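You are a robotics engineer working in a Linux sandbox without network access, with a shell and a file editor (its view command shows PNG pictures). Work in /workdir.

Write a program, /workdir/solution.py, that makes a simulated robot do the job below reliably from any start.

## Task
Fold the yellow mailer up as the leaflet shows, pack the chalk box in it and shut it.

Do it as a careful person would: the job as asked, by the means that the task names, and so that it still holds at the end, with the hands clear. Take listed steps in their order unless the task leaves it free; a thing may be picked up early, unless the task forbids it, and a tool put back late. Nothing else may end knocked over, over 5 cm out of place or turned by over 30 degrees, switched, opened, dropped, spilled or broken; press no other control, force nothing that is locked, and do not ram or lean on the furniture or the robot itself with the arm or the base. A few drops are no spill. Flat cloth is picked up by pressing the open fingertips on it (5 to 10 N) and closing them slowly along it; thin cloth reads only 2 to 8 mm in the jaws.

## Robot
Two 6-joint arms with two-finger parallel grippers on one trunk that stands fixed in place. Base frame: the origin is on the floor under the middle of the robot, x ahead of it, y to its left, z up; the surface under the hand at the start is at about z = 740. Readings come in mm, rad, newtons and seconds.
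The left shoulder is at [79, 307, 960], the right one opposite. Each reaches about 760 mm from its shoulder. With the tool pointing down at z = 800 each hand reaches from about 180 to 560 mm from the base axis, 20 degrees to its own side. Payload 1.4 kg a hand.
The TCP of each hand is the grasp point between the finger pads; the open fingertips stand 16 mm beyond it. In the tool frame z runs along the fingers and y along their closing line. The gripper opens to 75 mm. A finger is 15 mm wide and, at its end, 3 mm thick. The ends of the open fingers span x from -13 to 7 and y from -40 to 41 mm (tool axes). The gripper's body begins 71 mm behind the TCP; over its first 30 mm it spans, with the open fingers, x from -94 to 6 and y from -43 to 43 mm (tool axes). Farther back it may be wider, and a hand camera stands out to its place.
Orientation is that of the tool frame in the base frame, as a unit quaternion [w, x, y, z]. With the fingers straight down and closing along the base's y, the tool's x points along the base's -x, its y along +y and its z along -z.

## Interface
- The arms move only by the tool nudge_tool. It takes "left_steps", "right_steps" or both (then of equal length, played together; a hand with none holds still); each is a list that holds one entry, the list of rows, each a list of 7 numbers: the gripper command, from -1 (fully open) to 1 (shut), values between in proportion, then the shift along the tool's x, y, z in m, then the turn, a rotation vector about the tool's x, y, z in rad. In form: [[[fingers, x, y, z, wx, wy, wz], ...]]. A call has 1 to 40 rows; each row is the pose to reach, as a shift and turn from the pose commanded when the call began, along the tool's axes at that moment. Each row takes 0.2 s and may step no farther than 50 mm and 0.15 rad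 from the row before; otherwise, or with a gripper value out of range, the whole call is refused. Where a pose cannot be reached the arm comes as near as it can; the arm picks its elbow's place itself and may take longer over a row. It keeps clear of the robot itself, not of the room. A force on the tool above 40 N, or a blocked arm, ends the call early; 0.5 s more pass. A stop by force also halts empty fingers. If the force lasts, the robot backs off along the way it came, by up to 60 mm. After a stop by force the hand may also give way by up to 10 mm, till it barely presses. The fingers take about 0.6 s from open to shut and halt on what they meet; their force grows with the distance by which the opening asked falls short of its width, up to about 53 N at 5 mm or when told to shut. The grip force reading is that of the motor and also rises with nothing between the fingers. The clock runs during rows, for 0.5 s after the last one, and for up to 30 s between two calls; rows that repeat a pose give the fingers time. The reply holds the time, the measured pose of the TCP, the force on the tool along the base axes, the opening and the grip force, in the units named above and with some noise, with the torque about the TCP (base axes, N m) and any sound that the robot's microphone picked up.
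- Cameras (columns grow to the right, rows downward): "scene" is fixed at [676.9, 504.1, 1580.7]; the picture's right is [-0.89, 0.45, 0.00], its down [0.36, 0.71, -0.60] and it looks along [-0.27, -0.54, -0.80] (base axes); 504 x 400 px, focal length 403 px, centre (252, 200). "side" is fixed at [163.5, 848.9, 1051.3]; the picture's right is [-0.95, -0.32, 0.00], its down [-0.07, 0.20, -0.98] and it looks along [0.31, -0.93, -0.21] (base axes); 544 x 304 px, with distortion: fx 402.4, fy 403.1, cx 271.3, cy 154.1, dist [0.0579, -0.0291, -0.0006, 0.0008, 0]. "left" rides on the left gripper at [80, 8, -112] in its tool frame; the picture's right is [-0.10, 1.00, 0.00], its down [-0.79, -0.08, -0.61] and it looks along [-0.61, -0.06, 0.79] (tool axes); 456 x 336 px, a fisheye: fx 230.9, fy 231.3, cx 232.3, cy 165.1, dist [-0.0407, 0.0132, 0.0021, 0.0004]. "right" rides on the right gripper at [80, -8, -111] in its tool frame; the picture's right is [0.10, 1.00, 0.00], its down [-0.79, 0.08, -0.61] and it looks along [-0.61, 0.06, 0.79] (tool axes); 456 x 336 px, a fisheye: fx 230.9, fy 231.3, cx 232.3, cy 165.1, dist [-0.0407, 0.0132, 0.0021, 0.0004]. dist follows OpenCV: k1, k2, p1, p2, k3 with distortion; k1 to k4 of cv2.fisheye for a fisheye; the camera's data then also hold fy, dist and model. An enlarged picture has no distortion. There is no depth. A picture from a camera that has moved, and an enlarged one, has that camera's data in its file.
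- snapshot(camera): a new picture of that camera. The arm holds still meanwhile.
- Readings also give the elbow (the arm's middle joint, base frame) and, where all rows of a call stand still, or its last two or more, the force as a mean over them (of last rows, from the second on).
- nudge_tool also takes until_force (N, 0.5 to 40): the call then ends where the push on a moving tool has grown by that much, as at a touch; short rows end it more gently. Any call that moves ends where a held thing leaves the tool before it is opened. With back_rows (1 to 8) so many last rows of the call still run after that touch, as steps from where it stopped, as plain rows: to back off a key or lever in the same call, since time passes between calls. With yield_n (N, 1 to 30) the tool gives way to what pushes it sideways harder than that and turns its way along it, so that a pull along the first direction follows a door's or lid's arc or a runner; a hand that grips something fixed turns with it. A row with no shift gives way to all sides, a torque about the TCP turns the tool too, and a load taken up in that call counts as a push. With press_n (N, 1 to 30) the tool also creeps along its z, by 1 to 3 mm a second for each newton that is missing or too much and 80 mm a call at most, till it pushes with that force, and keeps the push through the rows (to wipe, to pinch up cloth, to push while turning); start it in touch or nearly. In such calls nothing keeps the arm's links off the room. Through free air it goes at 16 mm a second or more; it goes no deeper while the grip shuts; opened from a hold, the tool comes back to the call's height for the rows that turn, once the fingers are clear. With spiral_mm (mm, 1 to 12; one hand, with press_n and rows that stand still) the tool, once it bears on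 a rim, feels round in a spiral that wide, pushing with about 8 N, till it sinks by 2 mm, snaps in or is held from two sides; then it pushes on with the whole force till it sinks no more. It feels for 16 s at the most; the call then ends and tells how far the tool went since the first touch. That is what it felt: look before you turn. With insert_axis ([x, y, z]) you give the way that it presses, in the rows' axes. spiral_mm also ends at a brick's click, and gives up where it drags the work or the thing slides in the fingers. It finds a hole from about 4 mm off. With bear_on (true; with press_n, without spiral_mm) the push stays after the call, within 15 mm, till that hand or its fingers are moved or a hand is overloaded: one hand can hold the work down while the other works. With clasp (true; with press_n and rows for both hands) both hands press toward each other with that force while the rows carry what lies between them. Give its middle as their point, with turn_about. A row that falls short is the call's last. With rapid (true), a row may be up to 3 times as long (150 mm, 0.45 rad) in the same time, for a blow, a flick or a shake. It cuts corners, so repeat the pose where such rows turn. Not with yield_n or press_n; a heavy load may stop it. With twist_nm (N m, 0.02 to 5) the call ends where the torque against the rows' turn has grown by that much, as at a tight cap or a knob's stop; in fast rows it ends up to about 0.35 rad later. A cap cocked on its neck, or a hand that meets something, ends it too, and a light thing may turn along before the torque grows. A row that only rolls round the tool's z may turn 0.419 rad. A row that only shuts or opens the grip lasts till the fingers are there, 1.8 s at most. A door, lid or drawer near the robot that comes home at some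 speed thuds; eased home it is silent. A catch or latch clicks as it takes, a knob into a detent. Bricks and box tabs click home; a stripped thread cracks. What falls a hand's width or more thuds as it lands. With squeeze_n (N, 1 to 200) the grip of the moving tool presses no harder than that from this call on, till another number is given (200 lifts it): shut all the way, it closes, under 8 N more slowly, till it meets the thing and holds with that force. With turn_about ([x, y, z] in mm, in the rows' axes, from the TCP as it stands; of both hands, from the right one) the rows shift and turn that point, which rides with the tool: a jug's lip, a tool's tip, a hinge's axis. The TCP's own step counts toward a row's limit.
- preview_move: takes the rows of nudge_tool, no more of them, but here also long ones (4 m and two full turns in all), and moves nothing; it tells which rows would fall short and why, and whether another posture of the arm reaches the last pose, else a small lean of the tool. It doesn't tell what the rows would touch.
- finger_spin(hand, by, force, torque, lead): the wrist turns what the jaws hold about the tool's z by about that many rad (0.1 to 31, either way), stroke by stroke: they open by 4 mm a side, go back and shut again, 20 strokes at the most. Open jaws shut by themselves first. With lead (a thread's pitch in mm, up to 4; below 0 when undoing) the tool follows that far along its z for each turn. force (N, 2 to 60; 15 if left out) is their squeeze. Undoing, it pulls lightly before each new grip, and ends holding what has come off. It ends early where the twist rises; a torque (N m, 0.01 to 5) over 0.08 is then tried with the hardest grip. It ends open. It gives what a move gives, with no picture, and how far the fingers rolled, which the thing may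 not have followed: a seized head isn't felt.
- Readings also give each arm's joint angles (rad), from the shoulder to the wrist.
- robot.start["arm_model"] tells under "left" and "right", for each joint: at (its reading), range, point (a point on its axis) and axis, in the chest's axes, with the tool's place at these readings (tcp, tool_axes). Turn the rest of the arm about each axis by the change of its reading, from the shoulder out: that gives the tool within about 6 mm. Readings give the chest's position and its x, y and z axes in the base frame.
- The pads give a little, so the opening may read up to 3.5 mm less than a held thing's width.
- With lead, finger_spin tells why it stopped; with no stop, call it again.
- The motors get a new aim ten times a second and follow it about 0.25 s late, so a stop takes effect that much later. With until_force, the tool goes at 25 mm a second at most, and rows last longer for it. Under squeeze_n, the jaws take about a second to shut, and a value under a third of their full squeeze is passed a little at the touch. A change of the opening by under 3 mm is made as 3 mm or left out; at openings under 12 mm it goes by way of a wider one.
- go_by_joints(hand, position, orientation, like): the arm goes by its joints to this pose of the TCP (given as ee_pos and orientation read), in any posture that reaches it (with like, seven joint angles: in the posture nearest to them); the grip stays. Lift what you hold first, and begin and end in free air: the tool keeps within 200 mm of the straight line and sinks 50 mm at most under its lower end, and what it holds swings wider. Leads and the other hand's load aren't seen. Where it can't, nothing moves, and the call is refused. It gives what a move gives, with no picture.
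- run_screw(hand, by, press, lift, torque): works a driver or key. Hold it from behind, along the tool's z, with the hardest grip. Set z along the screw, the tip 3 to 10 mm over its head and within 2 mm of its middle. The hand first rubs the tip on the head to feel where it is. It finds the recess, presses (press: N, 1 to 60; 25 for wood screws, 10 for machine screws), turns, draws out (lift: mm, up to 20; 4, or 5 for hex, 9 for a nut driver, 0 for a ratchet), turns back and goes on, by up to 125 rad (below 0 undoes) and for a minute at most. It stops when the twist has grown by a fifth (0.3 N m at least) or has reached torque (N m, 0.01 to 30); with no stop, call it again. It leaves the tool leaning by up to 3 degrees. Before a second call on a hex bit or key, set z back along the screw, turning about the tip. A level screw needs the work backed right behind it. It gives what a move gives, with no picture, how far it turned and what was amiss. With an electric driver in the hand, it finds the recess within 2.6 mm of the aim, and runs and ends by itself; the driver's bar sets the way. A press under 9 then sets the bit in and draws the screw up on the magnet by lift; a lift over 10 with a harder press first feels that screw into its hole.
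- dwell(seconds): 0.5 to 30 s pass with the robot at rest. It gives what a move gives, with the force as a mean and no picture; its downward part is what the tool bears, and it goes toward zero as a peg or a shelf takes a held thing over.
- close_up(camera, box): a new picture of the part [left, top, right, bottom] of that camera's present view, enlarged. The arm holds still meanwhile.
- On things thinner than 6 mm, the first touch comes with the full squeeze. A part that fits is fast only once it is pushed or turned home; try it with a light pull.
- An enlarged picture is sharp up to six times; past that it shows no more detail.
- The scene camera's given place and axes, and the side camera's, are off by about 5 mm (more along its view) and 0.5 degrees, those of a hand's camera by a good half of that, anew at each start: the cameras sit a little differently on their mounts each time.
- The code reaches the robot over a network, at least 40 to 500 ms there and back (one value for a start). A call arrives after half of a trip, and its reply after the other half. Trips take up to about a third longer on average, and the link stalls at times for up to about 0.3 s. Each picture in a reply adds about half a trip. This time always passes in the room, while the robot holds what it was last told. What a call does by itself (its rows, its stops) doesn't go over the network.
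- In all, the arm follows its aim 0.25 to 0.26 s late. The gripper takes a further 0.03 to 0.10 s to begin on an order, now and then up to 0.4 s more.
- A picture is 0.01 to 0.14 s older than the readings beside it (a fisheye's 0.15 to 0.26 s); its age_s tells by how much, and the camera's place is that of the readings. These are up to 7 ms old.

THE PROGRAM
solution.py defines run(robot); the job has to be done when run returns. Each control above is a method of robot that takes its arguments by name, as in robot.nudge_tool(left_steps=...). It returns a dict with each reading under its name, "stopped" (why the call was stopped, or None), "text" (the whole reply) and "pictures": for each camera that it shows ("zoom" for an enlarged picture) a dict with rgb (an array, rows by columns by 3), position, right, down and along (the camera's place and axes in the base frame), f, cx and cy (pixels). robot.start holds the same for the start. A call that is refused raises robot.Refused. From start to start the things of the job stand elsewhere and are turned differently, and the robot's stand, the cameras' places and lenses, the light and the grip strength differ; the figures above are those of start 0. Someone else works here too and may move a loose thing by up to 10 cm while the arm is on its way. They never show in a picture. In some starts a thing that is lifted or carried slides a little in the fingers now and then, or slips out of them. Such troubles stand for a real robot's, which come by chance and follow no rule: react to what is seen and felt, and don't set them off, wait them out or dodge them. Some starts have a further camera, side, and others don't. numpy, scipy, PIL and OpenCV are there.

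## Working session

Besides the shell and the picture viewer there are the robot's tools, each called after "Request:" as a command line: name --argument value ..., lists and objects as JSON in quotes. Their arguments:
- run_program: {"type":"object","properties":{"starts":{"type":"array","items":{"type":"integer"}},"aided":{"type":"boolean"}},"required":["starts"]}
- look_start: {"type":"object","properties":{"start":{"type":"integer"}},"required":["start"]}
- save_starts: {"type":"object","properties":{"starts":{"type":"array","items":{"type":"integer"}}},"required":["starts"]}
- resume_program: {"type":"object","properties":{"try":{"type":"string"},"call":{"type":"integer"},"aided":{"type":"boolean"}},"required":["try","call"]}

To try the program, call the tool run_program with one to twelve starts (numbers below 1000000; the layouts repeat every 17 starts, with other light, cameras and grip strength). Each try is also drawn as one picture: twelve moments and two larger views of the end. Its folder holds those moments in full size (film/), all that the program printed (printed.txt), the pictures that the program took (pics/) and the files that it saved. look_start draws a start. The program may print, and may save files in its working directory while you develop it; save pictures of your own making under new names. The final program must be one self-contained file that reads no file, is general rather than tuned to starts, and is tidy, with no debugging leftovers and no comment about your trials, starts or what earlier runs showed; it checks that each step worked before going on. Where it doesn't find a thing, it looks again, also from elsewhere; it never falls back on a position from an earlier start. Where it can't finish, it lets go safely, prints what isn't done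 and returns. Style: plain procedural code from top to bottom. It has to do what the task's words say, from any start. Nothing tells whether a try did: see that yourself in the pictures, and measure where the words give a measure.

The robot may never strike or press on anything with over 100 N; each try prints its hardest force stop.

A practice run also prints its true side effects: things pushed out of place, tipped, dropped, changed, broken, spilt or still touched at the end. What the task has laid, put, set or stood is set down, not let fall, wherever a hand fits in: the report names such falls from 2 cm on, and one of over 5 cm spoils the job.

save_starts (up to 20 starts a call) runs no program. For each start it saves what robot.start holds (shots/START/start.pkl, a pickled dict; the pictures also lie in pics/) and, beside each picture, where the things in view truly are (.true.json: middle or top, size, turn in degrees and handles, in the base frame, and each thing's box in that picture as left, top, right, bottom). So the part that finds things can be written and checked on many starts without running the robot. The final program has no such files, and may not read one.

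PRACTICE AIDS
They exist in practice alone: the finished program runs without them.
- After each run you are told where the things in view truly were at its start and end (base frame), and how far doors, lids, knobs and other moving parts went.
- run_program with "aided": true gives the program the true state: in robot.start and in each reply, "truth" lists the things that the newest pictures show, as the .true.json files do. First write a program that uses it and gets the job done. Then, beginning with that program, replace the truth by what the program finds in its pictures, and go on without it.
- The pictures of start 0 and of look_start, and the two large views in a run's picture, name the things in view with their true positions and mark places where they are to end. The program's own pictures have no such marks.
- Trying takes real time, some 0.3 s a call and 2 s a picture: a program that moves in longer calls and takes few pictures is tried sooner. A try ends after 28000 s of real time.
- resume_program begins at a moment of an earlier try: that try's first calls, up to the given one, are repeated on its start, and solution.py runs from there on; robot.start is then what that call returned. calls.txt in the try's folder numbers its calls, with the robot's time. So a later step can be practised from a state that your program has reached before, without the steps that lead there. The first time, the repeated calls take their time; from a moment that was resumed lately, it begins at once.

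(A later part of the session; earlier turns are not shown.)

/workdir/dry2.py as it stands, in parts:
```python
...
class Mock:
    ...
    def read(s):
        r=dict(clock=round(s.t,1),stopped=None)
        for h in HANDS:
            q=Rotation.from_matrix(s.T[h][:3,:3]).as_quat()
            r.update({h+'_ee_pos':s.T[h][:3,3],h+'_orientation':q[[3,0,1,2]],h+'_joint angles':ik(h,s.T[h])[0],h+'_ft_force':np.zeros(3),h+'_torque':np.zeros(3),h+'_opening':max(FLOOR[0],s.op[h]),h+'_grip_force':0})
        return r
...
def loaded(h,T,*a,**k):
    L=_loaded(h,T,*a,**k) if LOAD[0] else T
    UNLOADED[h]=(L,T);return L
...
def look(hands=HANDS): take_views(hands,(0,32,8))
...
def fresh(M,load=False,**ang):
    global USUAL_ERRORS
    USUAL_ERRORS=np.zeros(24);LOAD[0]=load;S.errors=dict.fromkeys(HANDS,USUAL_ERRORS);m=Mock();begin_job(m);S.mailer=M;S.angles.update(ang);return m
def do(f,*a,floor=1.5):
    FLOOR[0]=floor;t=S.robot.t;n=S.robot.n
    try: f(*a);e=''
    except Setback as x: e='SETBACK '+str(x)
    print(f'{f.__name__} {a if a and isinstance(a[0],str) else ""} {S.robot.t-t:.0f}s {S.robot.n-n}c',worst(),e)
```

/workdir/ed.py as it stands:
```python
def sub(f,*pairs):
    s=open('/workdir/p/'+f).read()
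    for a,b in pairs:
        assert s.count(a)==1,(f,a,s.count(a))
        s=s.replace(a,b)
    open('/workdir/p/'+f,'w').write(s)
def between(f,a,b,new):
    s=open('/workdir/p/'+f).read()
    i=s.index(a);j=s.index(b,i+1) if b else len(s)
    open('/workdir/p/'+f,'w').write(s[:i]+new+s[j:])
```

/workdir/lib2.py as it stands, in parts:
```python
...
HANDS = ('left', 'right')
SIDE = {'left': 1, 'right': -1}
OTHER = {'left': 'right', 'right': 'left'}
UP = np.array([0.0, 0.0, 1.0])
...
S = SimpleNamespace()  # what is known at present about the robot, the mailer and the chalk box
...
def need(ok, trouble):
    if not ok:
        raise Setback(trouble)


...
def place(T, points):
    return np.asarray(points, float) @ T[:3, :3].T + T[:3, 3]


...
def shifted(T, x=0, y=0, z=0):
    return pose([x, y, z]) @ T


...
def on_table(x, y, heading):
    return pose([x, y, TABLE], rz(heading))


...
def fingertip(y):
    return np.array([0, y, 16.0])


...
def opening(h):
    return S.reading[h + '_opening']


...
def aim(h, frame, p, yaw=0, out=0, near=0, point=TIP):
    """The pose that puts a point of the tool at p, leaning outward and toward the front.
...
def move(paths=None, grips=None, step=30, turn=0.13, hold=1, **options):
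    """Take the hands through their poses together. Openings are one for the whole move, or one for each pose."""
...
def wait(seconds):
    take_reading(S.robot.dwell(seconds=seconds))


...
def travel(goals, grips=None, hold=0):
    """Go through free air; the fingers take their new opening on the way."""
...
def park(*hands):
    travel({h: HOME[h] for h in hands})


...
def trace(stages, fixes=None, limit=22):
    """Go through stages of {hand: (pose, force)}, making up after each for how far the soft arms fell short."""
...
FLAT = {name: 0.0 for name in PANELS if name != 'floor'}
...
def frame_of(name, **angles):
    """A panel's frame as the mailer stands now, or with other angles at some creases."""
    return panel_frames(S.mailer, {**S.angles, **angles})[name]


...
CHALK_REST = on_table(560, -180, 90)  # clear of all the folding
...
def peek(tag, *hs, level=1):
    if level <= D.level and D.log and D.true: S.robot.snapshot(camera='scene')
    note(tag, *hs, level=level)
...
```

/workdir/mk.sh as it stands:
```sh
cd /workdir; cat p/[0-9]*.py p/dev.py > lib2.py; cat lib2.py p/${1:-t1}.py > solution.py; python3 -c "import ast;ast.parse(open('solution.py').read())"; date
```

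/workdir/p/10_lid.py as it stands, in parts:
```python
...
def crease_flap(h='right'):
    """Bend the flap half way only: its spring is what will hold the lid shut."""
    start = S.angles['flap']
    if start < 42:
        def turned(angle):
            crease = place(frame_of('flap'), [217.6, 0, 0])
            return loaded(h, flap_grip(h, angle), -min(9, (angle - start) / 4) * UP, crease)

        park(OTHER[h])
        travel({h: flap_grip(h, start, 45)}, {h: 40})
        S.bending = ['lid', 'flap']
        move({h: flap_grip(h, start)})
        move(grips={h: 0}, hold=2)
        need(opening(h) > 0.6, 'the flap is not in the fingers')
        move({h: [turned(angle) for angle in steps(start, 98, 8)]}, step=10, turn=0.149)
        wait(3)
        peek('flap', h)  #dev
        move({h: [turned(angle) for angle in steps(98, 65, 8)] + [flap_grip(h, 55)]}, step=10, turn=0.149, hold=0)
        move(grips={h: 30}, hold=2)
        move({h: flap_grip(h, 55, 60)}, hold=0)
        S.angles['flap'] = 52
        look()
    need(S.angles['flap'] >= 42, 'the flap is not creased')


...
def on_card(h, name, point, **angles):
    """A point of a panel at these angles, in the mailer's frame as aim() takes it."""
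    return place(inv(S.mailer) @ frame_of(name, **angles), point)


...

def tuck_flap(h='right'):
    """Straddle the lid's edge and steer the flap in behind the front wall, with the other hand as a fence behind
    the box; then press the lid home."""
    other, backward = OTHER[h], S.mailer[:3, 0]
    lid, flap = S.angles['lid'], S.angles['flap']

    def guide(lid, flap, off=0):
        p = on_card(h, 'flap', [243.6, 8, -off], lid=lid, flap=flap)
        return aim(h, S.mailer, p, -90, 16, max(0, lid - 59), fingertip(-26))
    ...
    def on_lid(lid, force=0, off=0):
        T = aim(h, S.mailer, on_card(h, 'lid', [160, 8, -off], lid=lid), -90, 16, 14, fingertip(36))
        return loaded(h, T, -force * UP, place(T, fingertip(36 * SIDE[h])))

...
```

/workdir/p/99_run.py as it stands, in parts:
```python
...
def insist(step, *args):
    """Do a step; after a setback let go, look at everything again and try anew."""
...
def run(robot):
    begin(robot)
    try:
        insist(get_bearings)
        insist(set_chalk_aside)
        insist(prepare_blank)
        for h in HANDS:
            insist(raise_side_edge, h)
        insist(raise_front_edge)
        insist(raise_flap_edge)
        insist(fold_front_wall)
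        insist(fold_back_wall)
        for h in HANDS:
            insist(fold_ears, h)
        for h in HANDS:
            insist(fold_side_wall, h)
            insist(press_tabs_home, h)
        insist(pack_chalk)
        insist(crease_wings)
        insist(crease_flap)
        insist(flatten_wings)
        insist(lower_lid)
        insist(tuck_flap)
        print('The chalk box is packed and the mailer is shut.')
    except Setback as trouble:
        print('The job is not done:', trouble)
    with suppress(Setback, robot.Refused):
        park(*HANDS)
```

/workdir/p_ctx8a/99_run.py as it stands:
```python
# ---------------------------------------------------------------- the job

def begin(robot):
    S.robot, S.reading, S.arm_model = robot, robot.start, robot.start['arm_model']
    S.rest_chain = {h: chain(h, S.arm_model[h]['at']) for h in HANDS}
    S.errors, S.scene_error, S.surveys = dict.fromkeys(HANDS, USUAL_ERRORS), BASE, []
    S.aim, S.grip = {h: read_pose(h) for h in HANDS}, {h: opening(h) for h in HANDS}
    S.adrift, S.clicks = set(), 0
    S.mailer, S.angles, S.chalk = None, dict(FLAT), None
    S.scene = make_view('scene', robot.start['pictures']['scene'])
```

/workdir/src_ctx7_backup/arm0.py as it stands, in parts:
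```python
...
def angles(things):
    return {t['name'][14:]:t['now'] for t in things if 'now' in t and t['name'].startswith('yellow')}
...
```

```bash
cd /workdir; python3 - <<'E'
from ed import *
s=open('p/10_lid.py').read()
i=s.index("def tuck_flap")
s=s[:i]+'''def on_lid(h, lid, force=0, off=0, width=72):
    """The rear finger of the open hand bears on the middle of the lid; the front one stays above the front wall."""
    T = aim(h, S.mailer, on_card(h, 'lid', [165, 8, -off], lid=lid), -90, 16, -3, fingertip(width / 2))
    return loaded(h, T, -force * UP, place(T, fingertip(SIDE[h] * width / 2)))


def tuck_flap(h):
    """Straddle the lid's edge and steer the flap in behind the front wall; the other hand is a fence behind the box."""
    other, backward = OTHER[h], S.mailer[:3, 0]
    lid, flap = S.angles['lid'], S.angles['flap']

    def guide(lid, flap, off=0):
        p = on_card(h, 'flap', [243.6, 8, -off], lid=lid, flap=flap)
        return aim(h, S.mailer, p, -90, 16, max(0, lid - 59), fingertip(-26))

    def fence(x, y=0, z=44):
        return aim(other, S.mailer, [x, y, z], 0, 65, -4, np.array([5.5, 0, 16]))

    def stage(to_lid, to_flap):
        force = frame_of('flap', lid=to_lid, flap=to_flap)[:3, 2] * 0.04 * max(0, to_flap - max(flap, 0.5 * to_flap - 6))
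        return {h: (guide(to_lid, to_flap), force - UP), other: (fence(57), -backward * (force @ backward))}

    travel({other: fence(70, 130, 55), h: shifted(guide(lid, flap, 8), z=45)}, {other: 0, h: 52})
    move({other: fence(70, 60), h: guide(lid, flap, 8)})
    move({other: [fence(70), fence(60)]})
    way = [(lid + t * (55 - lid), flap + t * max(7, 57 - flap)) for t in (0.3, 0.65, 1)]
    way += [(58, 75), (58, 88), (58, 100), (58, 110), (60, 112), (66, 110), (70, 107), (75, 103)]
    trace([stage(*angles) for angles in way], limit=12)
    peek('guided', *HANDS)  #dev
    move({h: on_lid(h, 77, 2, width=56), other: fence(70)}, {h: 56}, step=6)
    peek('lifted', *HANDS)  #dev
    move({h: on_lid(h, 77, 2), other: fence(70, 130, 55)}, {h: 72})


def shut_lid(h='right'):
    """Tuck the flap in, unless it already holds the lid down, and press the lid home."""
    if S.angles['lid'] < 86:
        S.bending = ['lid', 'flap']
        if S.angles['lid'] < 68:
            tuck_flap(h)
        else:
            park(OTHER[h])
            travel({h: on_lid(h, S.angles['lid'], off=45)}, {h: 72})
            move({h: on_lid(h, S.angles['lid'], off=8)})
        for lid, force in ((84, 4), (92, 6), (93, 12)):
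            move({h: on_lid(h, lid, force)}, step=6)
        wait(10)
        peek('pressed', h)  #dev
        move({h: [on_lid(h, 93), on_lid(h, 93, off=110)]}, step=10)
        S.angles.update(lid=90, flap=89)
        wait(10)
        look()
    need(S.angles['lid'] >= 86, 'the lid has not stayed shut')

'''
s=s.replace("""        S.angles['flap'] = 52
        look()""","""        S.angles['flap'], S.bending = 52, ['lid']
        look()""")
s=s.replace("""        peek('flap', h)  #dev
""","""        peek('flap', h)  #dev
        need(opening(h) > 0.6, 'the flap slipped')
""")
open('p/10_lid.py','w').write(s)
sub('p/99_run.py',("insist(tuck_flap)","insist(shut_lid)"))
E
sh mk.sh; cat d7.py; cat dry2.py | head -80
```

```text
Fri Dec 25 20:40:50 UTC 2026
exec(open('dry2.py').read())
for load in (False,):
    fresh(on_table(364,40,90),load);S.setbacks=0;S.chalk=CHALK_REST;PARKED[0]=True;S.bending=()
    S.angles.update(front=89,flap=20,**{'left inner':22,'right inner':22})
    do(fold_back_wall)
    S.mailer=LID_SPOT;S.angles={k:90 for k in FLAT};S.angles.update({'lid':0,'flap':20,'left wing':62,'right wing':62});PARKED[0]=False
    for f in (crease_flap,flatten_wings,lower_lid,tuck_flap): do(f)
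exec(open('lib2.py').read())
import sys
tf=place
src=open('src/coll.py').read();exec(src[:src.index('def arm_pts')])
st=pickle.load(open('shots/0/start.pkl','rb'))
GP={}
def cloud(h,T,op):
    k=(h,int(op/8))
    if k not in GP: GP[k]=gripper_pts(h,op,5)[::2]
    q,sp=ik(h,T);_,ax,pt=chain(h,q);W=place(T,[-44,0,-166.4]);o=unit(pt[4]-W)
    return np.vstack([place(T,GP[k]),_cyl(W+o*20,W+o*80,31,14),_cyl(pt[3]-ax[3]*35,pt[3]+ax[3]*35,32,14),_cyl(pt[3],W+o*50,25,14),_cyl(pt[2],pt[3],34,20)]),sp
def plat(A,X): return np.hypot(np.maximum(A[:,0]-X,0),np.maximum(np.abs(A[:,2]-842)-24,0))[np.abs(A[:,1])<440].min(initial=99)
NAMES=[n for n,p in PANELS.items() for _ in range(len(p.rim)+len(p.face))];BALLS=np.array([(539,382,773),(494,399,773),(473,413,773),(455,500,773),(481,458,773)]);WORST={};LOAD=[False];STAGE=['']
class Mock:
    Refused=KeyError
    def __init__(s): s.T={h:HOME[h].copy() for h in HANDS};s.op={h:75. for h in HANDS};s.t=0;s.n=0;s.A={};s.start={**st,**s.read0()}
    def read0(s):
        S.arm_model=st['arm_model'];S.rest_chain={h:chain(h,S.arm_model[h]['at']) for h in HANDS};return s.read()
    def read(s):
        r=dict(clock=round(s.t,1),stopped=None)
        for h in HANDS:
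            q=Rotation.from_matrix(s.T[h][:3,:3]).as_quat()
            r.update({h+'_ee_pos':s.T[h][:3,3],h+'_orientation':q[[3,0,1,2]],h+'_joint angles':ik(h,s.T[h])[0],h+'_ft_force':np.zeros(3),h+'_torque':np.zeros(3),h+'_opening':max(FLOOR[0],s.op[h]),h+'_grip_force':0})
        return r
    def nudge_tool(s,**kw):
        T0={h:s.T[h].copy() for h in HANDS};R={h:kw[h+'_steps'][0] for h in HANDS if h+'_steps' in kw};n=len(list(R.values())[0]);w={}
        def low(k,v): w[k]=min(w.get(k,1e9),v)
        f=sys._getframe(2);names=[]
        while f.f_code.co_name in('trace','settle','move','play','travel','park','withdraw','take_views','look','go_through','hold_down'): names.append(f.f_code.co_name);f=f.f_back
        card=cKDTree(card_points()) if 'travel' in names else None
        for h in R:
            P=[np.zeros(7)]+[np.array(x) for x in R[h]]
            for a,b in zip(P,P[1:]): assert np.linalg.norm(a[1:4]-b[1:4])<=.05 and np.linalg.norm(rotvec(rotv(a[4:]).T@rotv(b[4:])))<=.15
        for i in range(n):
            for h in R: x=R[h][i];s.T[h]=T0[h]@pose(np.array(x[1:4])*1000,rotv(x[4:]));s.op[h]=(1-x[0])*37.5
            if i%2 and i<n-1: continue
            for h in R:
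                A,sp=cloud(h,s.T[h],s.op[h]);s.A[h]=A;low(h[0]+':spare',sp*100)
                low(h[0]+':body',plat(A,155) if LOAD[0] else plat(A,180))
                if not LOAD[0]:
                    low(h[0]+':far',np.maximum(S.far-A[:,0]+(A[:,2]-TABLE)*.3,-90-A[:,1]).min());dd=np.linalg.norm(A[:,None]-BALLS,axis=2)-33;low(h[0]+':ball',dd.min());s.info=getattr(s,'info',{})
                    if dd.min()==w[h[0]+':ball']: k,b=np.unravel_index(dd.argmin(),dd.shape);s.info[h[0]+':ball']=f"{BALLS[b][:2]} at{A[k].round()} tool{place(inv(s.T[h]),A[k]).round()}"
                    if PARKED[0]: low(h[0]+':chalk',np.linalg.norm(np.maximum(np.abs(A-[550,-180,752])-[26,50,12],0),axis=1).min())
                    if card is not None:
                        d,j=card.query(A);k=d.argmin();low(h[0]+':card',d[k]);s.info=getattr(s,'info',{})
                        if d[k]==w[h[0]+':card']: s.info[h[0]+':card']=f"{names[-1]} {i+1}/{n} {NAMES[j[k]]} tool{place(inv(s.T[h]),A[k]).round().astype(int).tolist()}"
            if len(s.A)==2:
                d,j=cKDTree(s.A['left']).query(s.A['right'],distance_upper_bound=80);k=d.argmin();low('arms',d[k]);s.info=getattr(s,'info',{})
                if d[k]<=w['arms'] or 'arms' not in s.info: s.info['arms']='' if d[k]>80 else f"{i+1}/{n} L{place(inv(s.T['left']),s.A['left'][j[k]]).round().astype(int).tolist()} R{place(inv(s.T['right']),s.A['right'][k]).round().astype(int).tolist()}"
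        s.t+=n*.2+.7;s.n+=1
        for k,v in w.items(): WORST[k]=min(WORST.get(k,(1e9,'')),(v,f'{f.f_code.co_name}:{f.f_lineno}'+(' '+s.info[k] if 'card' in k or 'ball' in k or k=='arms' else 'T' if card is not None else '')))
        return s.read()
    def dwell(s,seconds): s.t+=seconds;return s.read()
FLOOR=[1.5];PARKED=[False];UNLOADED={}
_loaded,_hand=loaded,hand
def loaded(h,T,*a,**k):
    L=_loaded(h,T,*a,**k) if LOAD[0] else T
    UNLOADED[h]=(L,T);return L
def hand(h):
    T=_hand(h)
    return UNLOADED[h][1] if h in UNLOADED and gap(T,UNLOADED[h][0])[0]<.5 else T
def hand_view(h): return None
def scene_view(*a): return None
def look(hands=HANDS): take_views(hands,(0,32,8))
def chalk_in(v): return S.chalk
def green_patch(v): return None
def chalk_is_packed(): return gap(S.chalk,S.mailer)[0]<20
def worst():
    o=' '.join(f'{k}={v:.0f}@{w}' for k,(v,w) in WORST.items() if v<(45 if k=='arms' else 10 if 'spare' in k else 18));WORST.clear();return o
def fresh(M,load=False,**ang):
    global USUAL_ERRORS
    USUAL_ERRORS=np.zeros(24);LOAD[0]=load;S.errors=dict.fromkeys(HANDS,USUAL_ERRORS);m=Mock();begin_job(m);S.mailer=M;S.angles.update(ang);return m
def do(f,*a,floor=1.5):
    FLOOR[0]=floor;t=S.robot.t;n=S.robot.n
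    try: f(*a);e=''
    except Setback as x: e='SETBACK '+str(x)
    print(f'{f.__name__} {a if a and isinstance(a[0],str) else ""} {S.robot.t-t:.0f}s {S.robot.n-n}c',worst(),e)Traceback (most recent call last):
  File "<stdin>", line 67, in <module>
  File "/workdir/ed.py", line 2, in sub
    s=open('/workdir/p/'+f).read()
      ~~~~^^^^^^^^^^^^^^^^^
FileNotFoundError: [Errno 2] No such file or directory: '/workdir/p/p/99_run.py'
```

```bash
cd /workdir; python3 - <<'E'
from ed import *
sub('99_run.py',("insist(tuck_flap)","insist(shut_lid)"))
E
cat > d7.py <<'E'
exec(open('dry2.py').read())
for load in (False,True):
  for x in (380,395,412):
    fresh(on_table(x,10,0),load);S.setbacks=0;S.chalk=CHALK_REST;S.bending=()
    for lid in (44,78):
        S.angles={k:90 for k in FLAT};S.angles.update({'lid':lid,'flap':54 if lid<60 else 95,'left wing':95,'right wing':95});PARKED[0]=False
        do(shut_lid)
E
sh mk.sh; python3 d7.py; grep -n "SPOT\b.*=" p/*.py
```

```text
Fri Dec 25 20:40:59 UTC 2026
shut_lid  52s 21c  
shut_lid  37s 8c  
shut_lid  51s 21c l:far=15@tuck_flap:1722 
shut_lid  37s 8c  
shut_lid  51s 21c l:far=-2@tuck_flap:1722 
shut_lid  37s 8c  
shut_lid  54s 21c  
shut_lid  39s 8c  
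shut_lid  54s 21c  
shut_lid  40s 8c  
shut_lid  54s 21c  
shut_lid  40s 8c  
p/08_blank.py:3:WALLS_SPOT = on_table(364, 40, 90)  # with the lid to the left, each hand faces one of the long walls
p/08_blank.py:4:BOX_SPOT = on_table(422, 12, 0)
p/08_blank.py:5:LID_SPOT = on_table(400, 0, 0)
p/08_blank.py:156:    raise_edge('left', 'flap', WALLS_SPOT, pose([217.6, 0, 0], rz(180)), 45.9, 90, roll=30)
```

Request:
resume_program --try "062_start7" --call 587 --aided true

```text
start 7: the program ran to its end; ended at 1457 s after 66 calls; force stops 0; side effects: none; picture: runs/066_start7/film.png
truly, at the start (base frame, mm): yellow mailer middle [344.0, 147.0, 741.0], turned -75.0 degrees; chalk box middle [578.0, -76.0, 752.0], turned -13.0 degrees; yellow mailer inside top [347.0, 148.0, 742.0], turned -75.0 degrees; yellow mailer left outer wall middle [312.0, 265.0, 741.0], turned to 0.0 degrees (shut 90.0, open 0.0); yellow mailer left wall top middle [305.0, 292.0, 741.0], turned to 0.0 degrees (shut 90.0, open 0.0); yellow mailer left front ear middle [236.0, 240.0, 741.0], turned to -0.0 degrees (shut 90.0, open 0.0); yellow mailer left inner wall middle [298.0, 319.0, 741.0], turned to 0.0 degrees (shut 90.0, open 0.0); yellow mailer left back ear middle [391.0, 281.0, 741.0], turned to 0.0 degrees (shut 90.0, open 0.0); yellow mailer front wall middle [265.0, 126.0, 741.0], turned to 0.0 degrees (shut 90.0, open 0.0); yellow mailer back wall middle [423.0, 168.0, 741.0], turned to -0.0 degrees (shut 90.0, open 0.0); yellow mailer left lid wing middle [476.0, 293.0, 741.0], turned to 0.0 degrees (shut 90.0, open 0.0); yellow mailer lid middle [501.0, 189.0, 741.0], turned to -0.0 degrees (shut 90.0, open 0.0); yellow mailer right outer wall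 middle [375.0, 29.0, 741.0], turned to 0.0 degrees (shut 90.0, open 0.0); yellow mailer right front ear middle [296.0, 12.0, 741.0], turned to -0.0 degrees (shut 90.0, open 0.0); yellow mailer right back ear middle [452.0, 54.0, 741.0], turned to 0.0 degrees (shut 90.0, open 0.0); yellow mailer right wall top middle [382.0, 2.0, 741.0], turned to 0.0 degrees (shut 90.0, open 0.0)
truly, at the end (base frame, mm): chalk box middle [400.0, 6.0, 754.0], turned 91.0 degrees; yellow mailer left wall top middle [390.0, 118.0, 793.0], turned to 89.2 degrees (shut 90.0, open 0.0); yellow mailer left outer wall middle [390.0, 120.0, 767.0], turned to 89.5 degrees (shut 90.0, open 0.0); yellow mailer left inner wall middle [390.0, 115.0, 768.0], turned to 90.0 degrees (shut 90.0, open 0.0); yellow mailer left lid wing middle [388.0, 108.0, 772.0], turned to 100.6 degrees (shut 90.0, open 0.0); yellow mailer right wall top middle [390.0, -70.0, 793.0], turned to 89.9 degrees (shut 90.0, open 0.0); yellow mailer right outer wall middle [390.0, -72.0, 767.0], turned to 89.5 degrees (shut 90.0, open 0.0); yellow mailer right inner wall middle [390.0, -67.0, 767.0], turned to 89.3 degrees (shut 90.0, open 0.0); yellow mailer right lid wing middle [388.0, -60.0, 772.0], turned to 101.0 degrees (shut 90.0, open 0.0); yellow mailer lid middle [390.0, 24.0, 791.0], turned to 90.8 degrees (shut 90.0, open 0.0); yellow mailer front wall middle [333.0, 24.0, 767.0], turned to 89.1 degrees (shut 90.0, open 0.0); yellow mailer tuck flap middle [335.0, 24.0, 766.0], turned to 88.8 degrees (shut 90.0, open 0.0); bed knob middle [284.0, 665.0, 753.0], turned 90.0 degrees; tennis ball middle [609.0, 447.0, 773.0], turned 97.0 degrees; yellow mailer back wall middle [445.0, 24.0, 767.0], turned to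 91.4 degrees (shut 90.0, open 0.0); bed knob middle [324.0, 715.0, 753.0], turned 90.0 degrees
truly, parts that move: yellow mailer left outer wall turns from 90 (shut) to 0 (open) degrees: 0 at the start, 0 to 89.5 on the way, 89.5 at the end; yellow mailer left wall top turns from 90 (shut) to 0 (open) degrees: 0 at the start, 0 to 89.2 on the way, 89.2 at the end; yellow mailer left front ear turns from 90 (shut) to 0 (open) degrees: -0 at the start, -0 to -0 on the way, -0 at the end; yellow mailer left inner wall turns from 90 (shut) to 0 (open) degrees: 0 at the start, 0 to 90 on the way, 90 at the end; yellow mailer left back ear turns from 90 (shut) to 0 (open) degrees: 0 at the start, 0 to 0 on the way, 0 at the end; yellow mailer front wall turns from 90 (shut) to 0 (open) degrees: 0 at the start, 0 to 90 on the way, 89.1 at the end; yellow mailer back wall turns from 90 (shut) to 0 (open) degrees: -0 at the start, -0 to 91.5 on the way, 91.4 at the end; yellow mailer left lid wing turns from 90 (shut) to 0 (open) degrees: 0 at the start, 0 to 172 on the way, 100.6 at the end
The chalk box is packed and the mailer is shut.
```

```bash
cd /workdir; cat runs/066_start7/log.txt | cut -c1-190 | grep -v "chalk now" | head -50
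```

```text
resumed flatten_wings 1250.1 1250.7 [316.3, 103.4, 1000.8] [316.3, 103.2, 1000.8]
== crease_flap call 587 t 1250 real 0
1269 flap | R[54 3 163] F[0 -1 10] op1.1 | flap=97
1280 look34 q0.88 M[407 6] 0 err[-1.5 1.4] 0.1 li:87/90 lw:65/61 rbe:86/90 | flap=54
== flatten_wings call 601 t 1280 real 75
   mailer now [392.  21.] 1
1310 flat | L[56 56 110] F[1 2 1] op6.8 | R[56 -58 110] F[-2 0 2] op3.4 | flap=40 lw=172 rw=172
1319 look35 q0.79 M[409 20] -2 err[-1.2 1.2] 0.2 li:87/90 rbe:86/90 flap:51/44 | flap=44 lw=101 rw=101
== lower_lid call 612 t 1319 real 175
1367 lowered | R[-27 -2 82] F[0 0 2] | back=92 flap=55 lid=73
1376 look36 q0.82 M[409 19] -1 err[-0.9 0.9] 0.3 li:87/90 | lid=44
== shut_lid call 623 t 1376 real 265
1405 guided | L[63 0 41] F[4 0 -1] | R[-27 -10 61] F[-2 -3 3] op51.9 | flap=102 lid=78
1407 lifted | L[76 -1 46] F[-3 -1 1] | R[-29 -11 65] F[-3 -3 1] op55.9 | flap=99
1425 pressed | R[-33 -9 54] F[1 -1 14] op71.8 | flap=89 lid=91
1444 look37 q0.89 M[408 21] -0 err[-0.5 0.1] -0.1 li:86/90 lid:88/91
END t 1457 real 407
```

View /workdir/runs/066_start7/film.png

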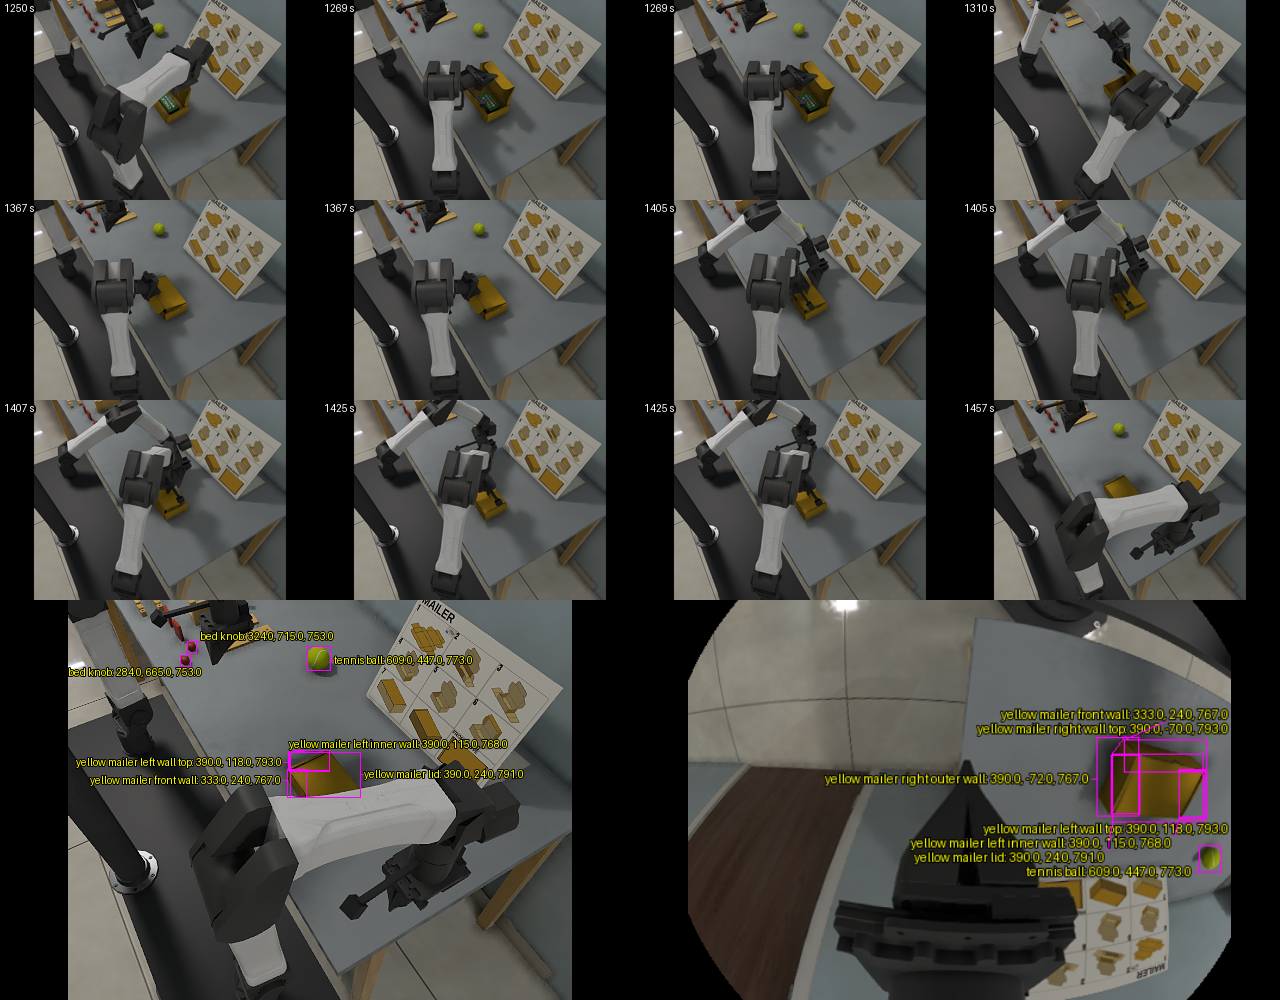

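```bash
cd /workdir; sed -n '600,626p' runs/066_start7/calls.txt | tr '\n' ';'; echo; sed -n '600,626p' runs/065_start7/calls.txt | tr '\n' ';'; echo; grep -h -A3 "== flatten_wings" runs/062_start*/log.txt | grep -v "chalk now" | cut -c1-170
```

```text
600 1280.8 s snapshot;601 1281.0 s close_up;602 1296.1 s nudge_tool;603 1297.8 s nudge_tool;604 1300.8 s nudge_tool;605 1304.0 s nudge_tool;606 1310.0 s nudge_tool;607 1310.1 s snapshot;608 1313.0 s nudge_tool;609 1319.1 s nudge_tool;610 1319.2 s snapshot;611 1319.5 s snapshot;612 1319.7 s close_up;613 1347.2 s nudge_tool;614 1351.4 s nudge_tool;615 1352.6 s nudge_tool;616 1360.5 s nudge_tool;617 1367.1 s dwell;618 1367.2 s snapshot;619 1371.0 s nudge_tool;620 1375.7 s nudge_tool;621 1375.8 s snapshot;622 1376.0 s snapshot;623 1376.3 s close_up;624 1390.2 s nudge_tool;625 1391.7 s nudge_tool;626 1393.1 s nudge_tool;
600 1281.0 s snapshot;601 1281.3 s close_up;602 1298.7 s nudge_tool;603 1300.4 s nudge_tool;604 1303.3 s nudge_tool;605 1306.7 s nudge_tool;606 1308.3 s nudge_tool;607 1308.5 s snapshot;608 1311.3 s nudge_tool;609 1317.1 s nudge_tool;610 1317.2 s snapshot;611 1317.5 s snapshot;612 1317.7 s close_up;613 1331.9 s nudge_tool;614 1336.2 s nudge_tool;615 1337.5 s nudge_tool;616 1345.2 s nudge_tool;617 1351.8 s dwell;618 1352.0 s snapshot;619 1355.8 s nudge_tool;620 1360.6 s nudge_tool;621 1360.7 s snapshot;622 1361.0 s snapshot;623 1361.2 s close_up;624 1375.3 s nudge_tool;625 1376.8 s nudge_tool;626 1378.2 s nudge_tool;
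== flatten_wings call 570 t 1376 real 3164
1404 flat | L[57 57 111] F[-1 1 0] op4.8 | R[57 -56 110] F[0 -1 1] op4.6 | lw=172 rw=172
1414 look32 q0.86 M[411 3] 1 err[-1. 0.4] -0.3 lfe:85/90 li:87/91 lbe:83/90 rt:90/94 | lw=97 rw=97
--
== flatten_wings call 709 t 1617 real 3616
1646 flat | L[54 57 110] F[-1 0 1] op5.2 | R[53 -57 109] F[0 -1 1] op4.1 | lw=172 rw=172
--
== flatten_wings call 568 t 1221 real 3004
1252 flat | L[54 58 110] F[0 1 0] op4.8 | R[54 -57 110] F[-2 -1 1] op5.2 | lw=172 rw=172
1261 look33 q0.88 M[399 2] 2 err[-0.6 -0.3] 0.1 li:87/90 | lw=101 rw=101
== lower_lid call 579 t 1261 real 3085
--
== flatten_wings call 587 t 1250 real 2960
1275 flat | L[55 57 110] F[0 1 1] op4.9 | R[55 -57 111] F[-1 -1 1] op4.4 | lw=172 rw=172
```

View /workdir/runs/066_start7/film/03_1310s.png

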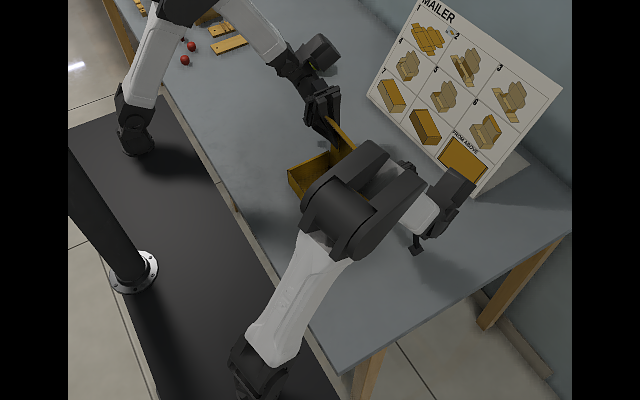

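```bash
cd /workdir; cat p/07_chalk.py p/08_blank.py
```

```text
# ---------------------------------------------------------------- the chalk box

CHALK_REST = on_table(560, -180, 90)  # clear of all the folding


def find_chalk(h):
    """Look for the chalk box: where it was last seen, where something green shows, and all over the table."""
    spots = [(400, -160), (520, -130), (300, -260), (480, -290), (330, -20), (520, 20)]
    for spot in spots if S.chalk is None else [S.chalk[:2, 3]] + spots:
        for _ in range(2):
            T = viewpoint(h, np.r_[spot, TABLE], (0, 5, 12), 200, (270, 330, 400), obstacles(OTHER[h]))
            travel({h: HOME[h] if T is None else T}, {h: 0}, hold=1)
            view = hand_view(h)
            patch, chalk = green_patch(view), chalk_in(view)
            if chalk is not None:
                S.chalk = chalk
                return
            if patch is None:
                break
            spot = (patch.min(0) + patch.max(0)) / 2
    raise Setback('the chalk box is not found')


def chalk_grip(h, goal, leans):
    """Of the grips across the box, the first with which the hand has room both there and at the goal."""
    def merit(choice):
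        poses = [shifted(T, z=z) @ choice[1] for T in (choice[0], goal) for z in (0, 60)]
        free = things.query(place(poses[0], np.vstack(hand_parts(75)[2:])))[0].min()
        return min(15, free, *(room(T, 75) for T in poses), *(15 + 500 * (slack(h, T) - 0.1) for T in poses))

    things = obstacles()
    ends = sorted((S.chalk @ pose(R=rz(turn)) for turn in (0, 180)), key=lambda end: gap(end, goal)[1])
    best = max([(end, pose(R=rx(tilt)) @ leaning(BASE, [along, 0, 7], 0, lean, 180))
                for tilt, along in ((0, 0), (0, 22), (10, 0), (-10, 0)) for end in ends for lean in leans], key=merit)
    need(merit(best) > -10, 'the chalk box is out of reach')
    return best


def pick_up_chalk(h, goal, leans):
    """Grip the chalk box; gives its pose and the hand's pose relative to it."""
    find_chalk(h)
    for _ in range(4):
        chalk, grip = chalk_grip(h, goal, leans)
        travel({h: shifted(chalk, z=55) @ grip}, {h: 75}, hold=2)
        seen = chalk_in(hand_view(h))
        note(f'over chalk {None if seen is None else seen[:2, 3] - chalk[:2, 3]}', h)  #dev
        if seen is None:
            find_chalk(h)
        elif gap(seen, chalk)[0] > 8 or abs(sind(heading_of(seen) - heading_of(chalk))) > 0.1:
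            S.chalk = seen
        else:
            break
    move({h: settle(h, shifted(chalk, z=45) @ grip, tries=1) @ chalk @ grip}, step=12)
    move(grips={h: 0}, squeeze_n=20)
    need(abs(opening(h) - CHALK[1]) < 7, 'the chalk box is not in the fingers')
    return chalk, grip


def set_chalk_aside(h='right'):
    """Carry the chalk box, just over the table, to where it is out of the way."""
    park(OTHER[h])
    chalk, grip = pick_up_chalk(h, CHALK_REST, (15, 30, 45, 0, -15, -28))
    path = [shifted(mix(chalk, CHALK_REST, t), z=12) @ grip for t in (0, 0.25, 0.5, 0.75, 1)]
    move({h: path}, step=25, carrying=True)
    S.chalk = CHALK_REST
    need(abs(opening(h) - CHALK[1]) < 7, 'the chalk box slipped')
    move({h: shifted(CHALK_REST, z=-1) @ grip}, step=8)
    move(grips={h: 66}, hold=2, squeeze_n=200)
    withdraw(h)


# ---------------------------------------------------------------- moving the mailer

WALLS_SPOT = on_table(364, 40, 90)  # with the lid to the left, each hand faces one of the long walls
BOX_SPOT = on_table(422, 12, 0)
LID_SPOT = on_table(400, 0, 0)


def stands_at(spot, distance=22, turn=7):
    shift, angle = gap(S.mailer, spot)
    return shift < distance and np.degrees(angle) < turn


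def lies_flat(point):
    """Whether the card lies flat on the table all round this point of the blank."""
    ring = point[:2] + 11 * np.array([(cosd(a), sind(a)) for a in range(0, 360, 45)])
    flat = [name for name in PANELS if S.angles.get(name, 0) < 8]
    return np.any([on_panel(name, ring + shift) for name in flat for shift in ((1, 1), (-1, -1))], 0).all()


def drag_poses(path):
    """For each hand, its poses on a point far out on its side of the blank, as the blank goes along the path."""
    def merit(h, poses):
        return min(20, *(min(room(T), 150 * slack(h, T)) for T in poses[::4]))

    across, choices = path[len(path) // 2][1, :3], []
    for middle in (0, 40, 80):
        poses = {}
        for h in HANDS:
            spot = next(filter(lies_flat, [[middle, 0, CARD] + SIDE[h] * far * across for far in range(150, 0, -5)]))
            poses[h] = max(([aim(h, BASE, place(T, spot) * [1, SIDE[h], 1], 0, out, near) for T in path]
                            for out, near in ((10, 0), (10, -12), (24, 14), (36, 24))), key=lambda way: merit(h, way))
        choices.append(poses)
    return max(choices, key=lambda poses: min(merit(h, poses[h]) for h in HANDS))


def drag_blank(goal):
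    """Drag the blank over the table with a light push of both hands' fingertips."""
    poses = drag_poses([mix(S.mailer, goal, t / 8) for t in range(9)])
    travel({h: shifted(poses[h][0], z=70) for h in HANDS}, dict.fromkeys(HANDS, 0))
    move({h: shifted(poses[h][0], z=10) for h in HANDS}, hold=0)
    move({h: loaded(h, poses[h][0], -7 * UP) for h in HANDS}, step=8)
    move({h: [loaded(h, T, 3.5 * unit(T[:3, 3] - before[:3, 3]) - 7 * UP) for before, T in zip(path, path[1:])]
          for h, path in poses.items()}, step=14)
    S.mailer = goal
    withdraw(*HANDS)
    look()


def bring_blank(spot):
    for _ in range(5):
        if stands_at(spot):
            return
        drag_blank(mix(S.mailer, spot, 1 / (int(np.degrees(gap(S.mailer, spot)[1]) / 52) + 1)))
    raise Setback('the blank does not slide to its place')


def carry_box(goal):
    """Turn the mailer by its upright front wall, and then slide it."""
    def choice(h, yaw, share):
        """The hand's poses for going this share of the way, after how well they suit the arm."""
        end = mix(S.mailer, goal, share)
        way = [mix(S.mailer, pose(S.mailer[:3, 3], end[:3, :3]), t / 8) for t in range(9)] + [end]
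        path = [aim(h, mailer, [-56, 40, 26], yaw) for mailer in way]
        merit = min(15, *(min(room(shifted(T, z=z)), 100 * slack(h, T)) for T in path[::3] for z in (0, 55)))
        return merit, h, path, end

    choices = [choice(h, yaw, share) for share in (1, 0.5) for yaw in (-90, 90) for h in HANDS]
    _, h, path, end = max(choices, key=lambda choice: choice[0])
    park(OTHER[h])
    travel({h: shifted(path[0], z=55)}, {h: 34})
    move({h: path[0]}, step=15)
    move(grips={h: 0}, hold=2)
    need(0.6 < opening(h) < 5, 'the front wall is not in the fingers')
    move({h: path[1:]}, step=15)
    settle(h, path[-1], tries=1)
    S.mailer = end
    move(grips={h: 34}, hold=2)
    withdraw(h)
    look()


def bring_box(spot, distance=15, turn=6):
    for _ in range(4):
        if stands_at(spot, distance, turn):
            return
        carry_box(spot)
    raise Setback('the mailer does not slide to its place')


# ---------------------------------------------------------------- raising an edge off the table

def nip(h, hinge, reach, angle, yaw, roll, down, squeeze, stiffness):
    """Raise a panel that lies flat: one finger pins the card inside the crease, the other squeezes the free
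    edge, and the hand rolls about the first. The frame hinge sits on the crease, with x pointing inward."""
    pinning = -np.sign(yaw)

    def hand_at(z, lean):
        return leaning(hinge, [inside, 0, z], yaw, lean, 0, fingertip(pinning * half))

    def pressing(lean, force, share):
        T, turned = hand_at(CARD, lean), max(lean, 0)
        return loaded(h, shift @ T, hinge[:3, :3] @ [force * turned / 130, 0, -force],
                      place(T, fingertip(pinning * half * share)), hinge[:3, 1] * stiffness * turned)

    half, inside = 37, 68.5 - reach * cosd(angle)
    over = hand_at(10 + 52 * sind(angle), 0)
    travel({h: hand_at(80, 0)}, {h: 74})
    move({h: over})
    shift = settle(h, over, fingertip(pinning * half), (1, 1, 0))
    move({h: pressing(-1.2, 0, 0)}, step=5)
    move({h: pressing(-1.2, 8, 0)}, step=5)
    move(grips={h: 68}, hold=2)
    half, inside = half - 3, inside - 3
    move({h: pressing(-1.2, down, 0.1)}, step=10)
    move(grips={h: 0}, squeeze_n=squeeze)
    note('nip shut', h, frame=hinge)  #dev
    half, inside = opening(h) / 2, inside - half + opening(h) / 2
    holds = half > 24
    for start, end in ((-1.2, 0.6 * roll), (0.6 * roll, roll)):
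        if holds:
            move({h: [pressing(lean, down, 1) for lean in steps(start, end, 4)]}, turn=0.149, hold=0)
            holds = opening(h) > 2 * half - 15
            note('nip roll', h, frame=hinge)  #dev
    if holds:
        wait(3)
    if opening(h) > max(40, 2 * half - 15):
        move({h: [pressing(roll / 2, down, 1), pressing(roll / 2, 0, 1)]}, hold=0)
    else:
        move({h: shifted(hand(h), z=3)}, hold=0)
    move({h: shifted(hand(h), z=8)}, {h: 74}, hold=2, squeeze_n=200)
    move({h: shifted(hand(h), z=70)}, hold=0)


def raise_edge(h, name, spot, hinge, reach, yaw, roll=33, down=26, squeeze=9, stiffness=0.006):
    """Bend a panel up just so far that a finger gets under it."""
    if rise_of(name) < 12:
        bring_blank(spot)
        park(OTHER[h])
        S.bending = [name]
        nip(h, S.mailer @ hinge, reach, rise_of(name), yaw, roll, down, squeeze, stiffness)
        S.angles[name] = 18
        look()
    need(rise_of(name) >= 12, f'the edge of the {name} panel has not come up')


def raise_side_edge(h):
    hinge = pose([15, 152.6 * SIDE[h], 0], rz(-90 * SIDE[h]))
    raise_edge(h, h + ' inner', S.first_spot, hinge, 48.6, 90 * SIDE[h], roll=42, down=22, squeeze=8, stiffness=0.0018)


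def raise_front_edge():
    raise_edge('left', 'front', WALLS_SPOT, pose([-56, 40, 0]), 51.2, -90)


def raise_flap_edge():
    raise_edge('left', 'flap', WALLS_SPOT, pose([217.6, 0, 0], rz(180)), 45.9, 90, roll=30)
```

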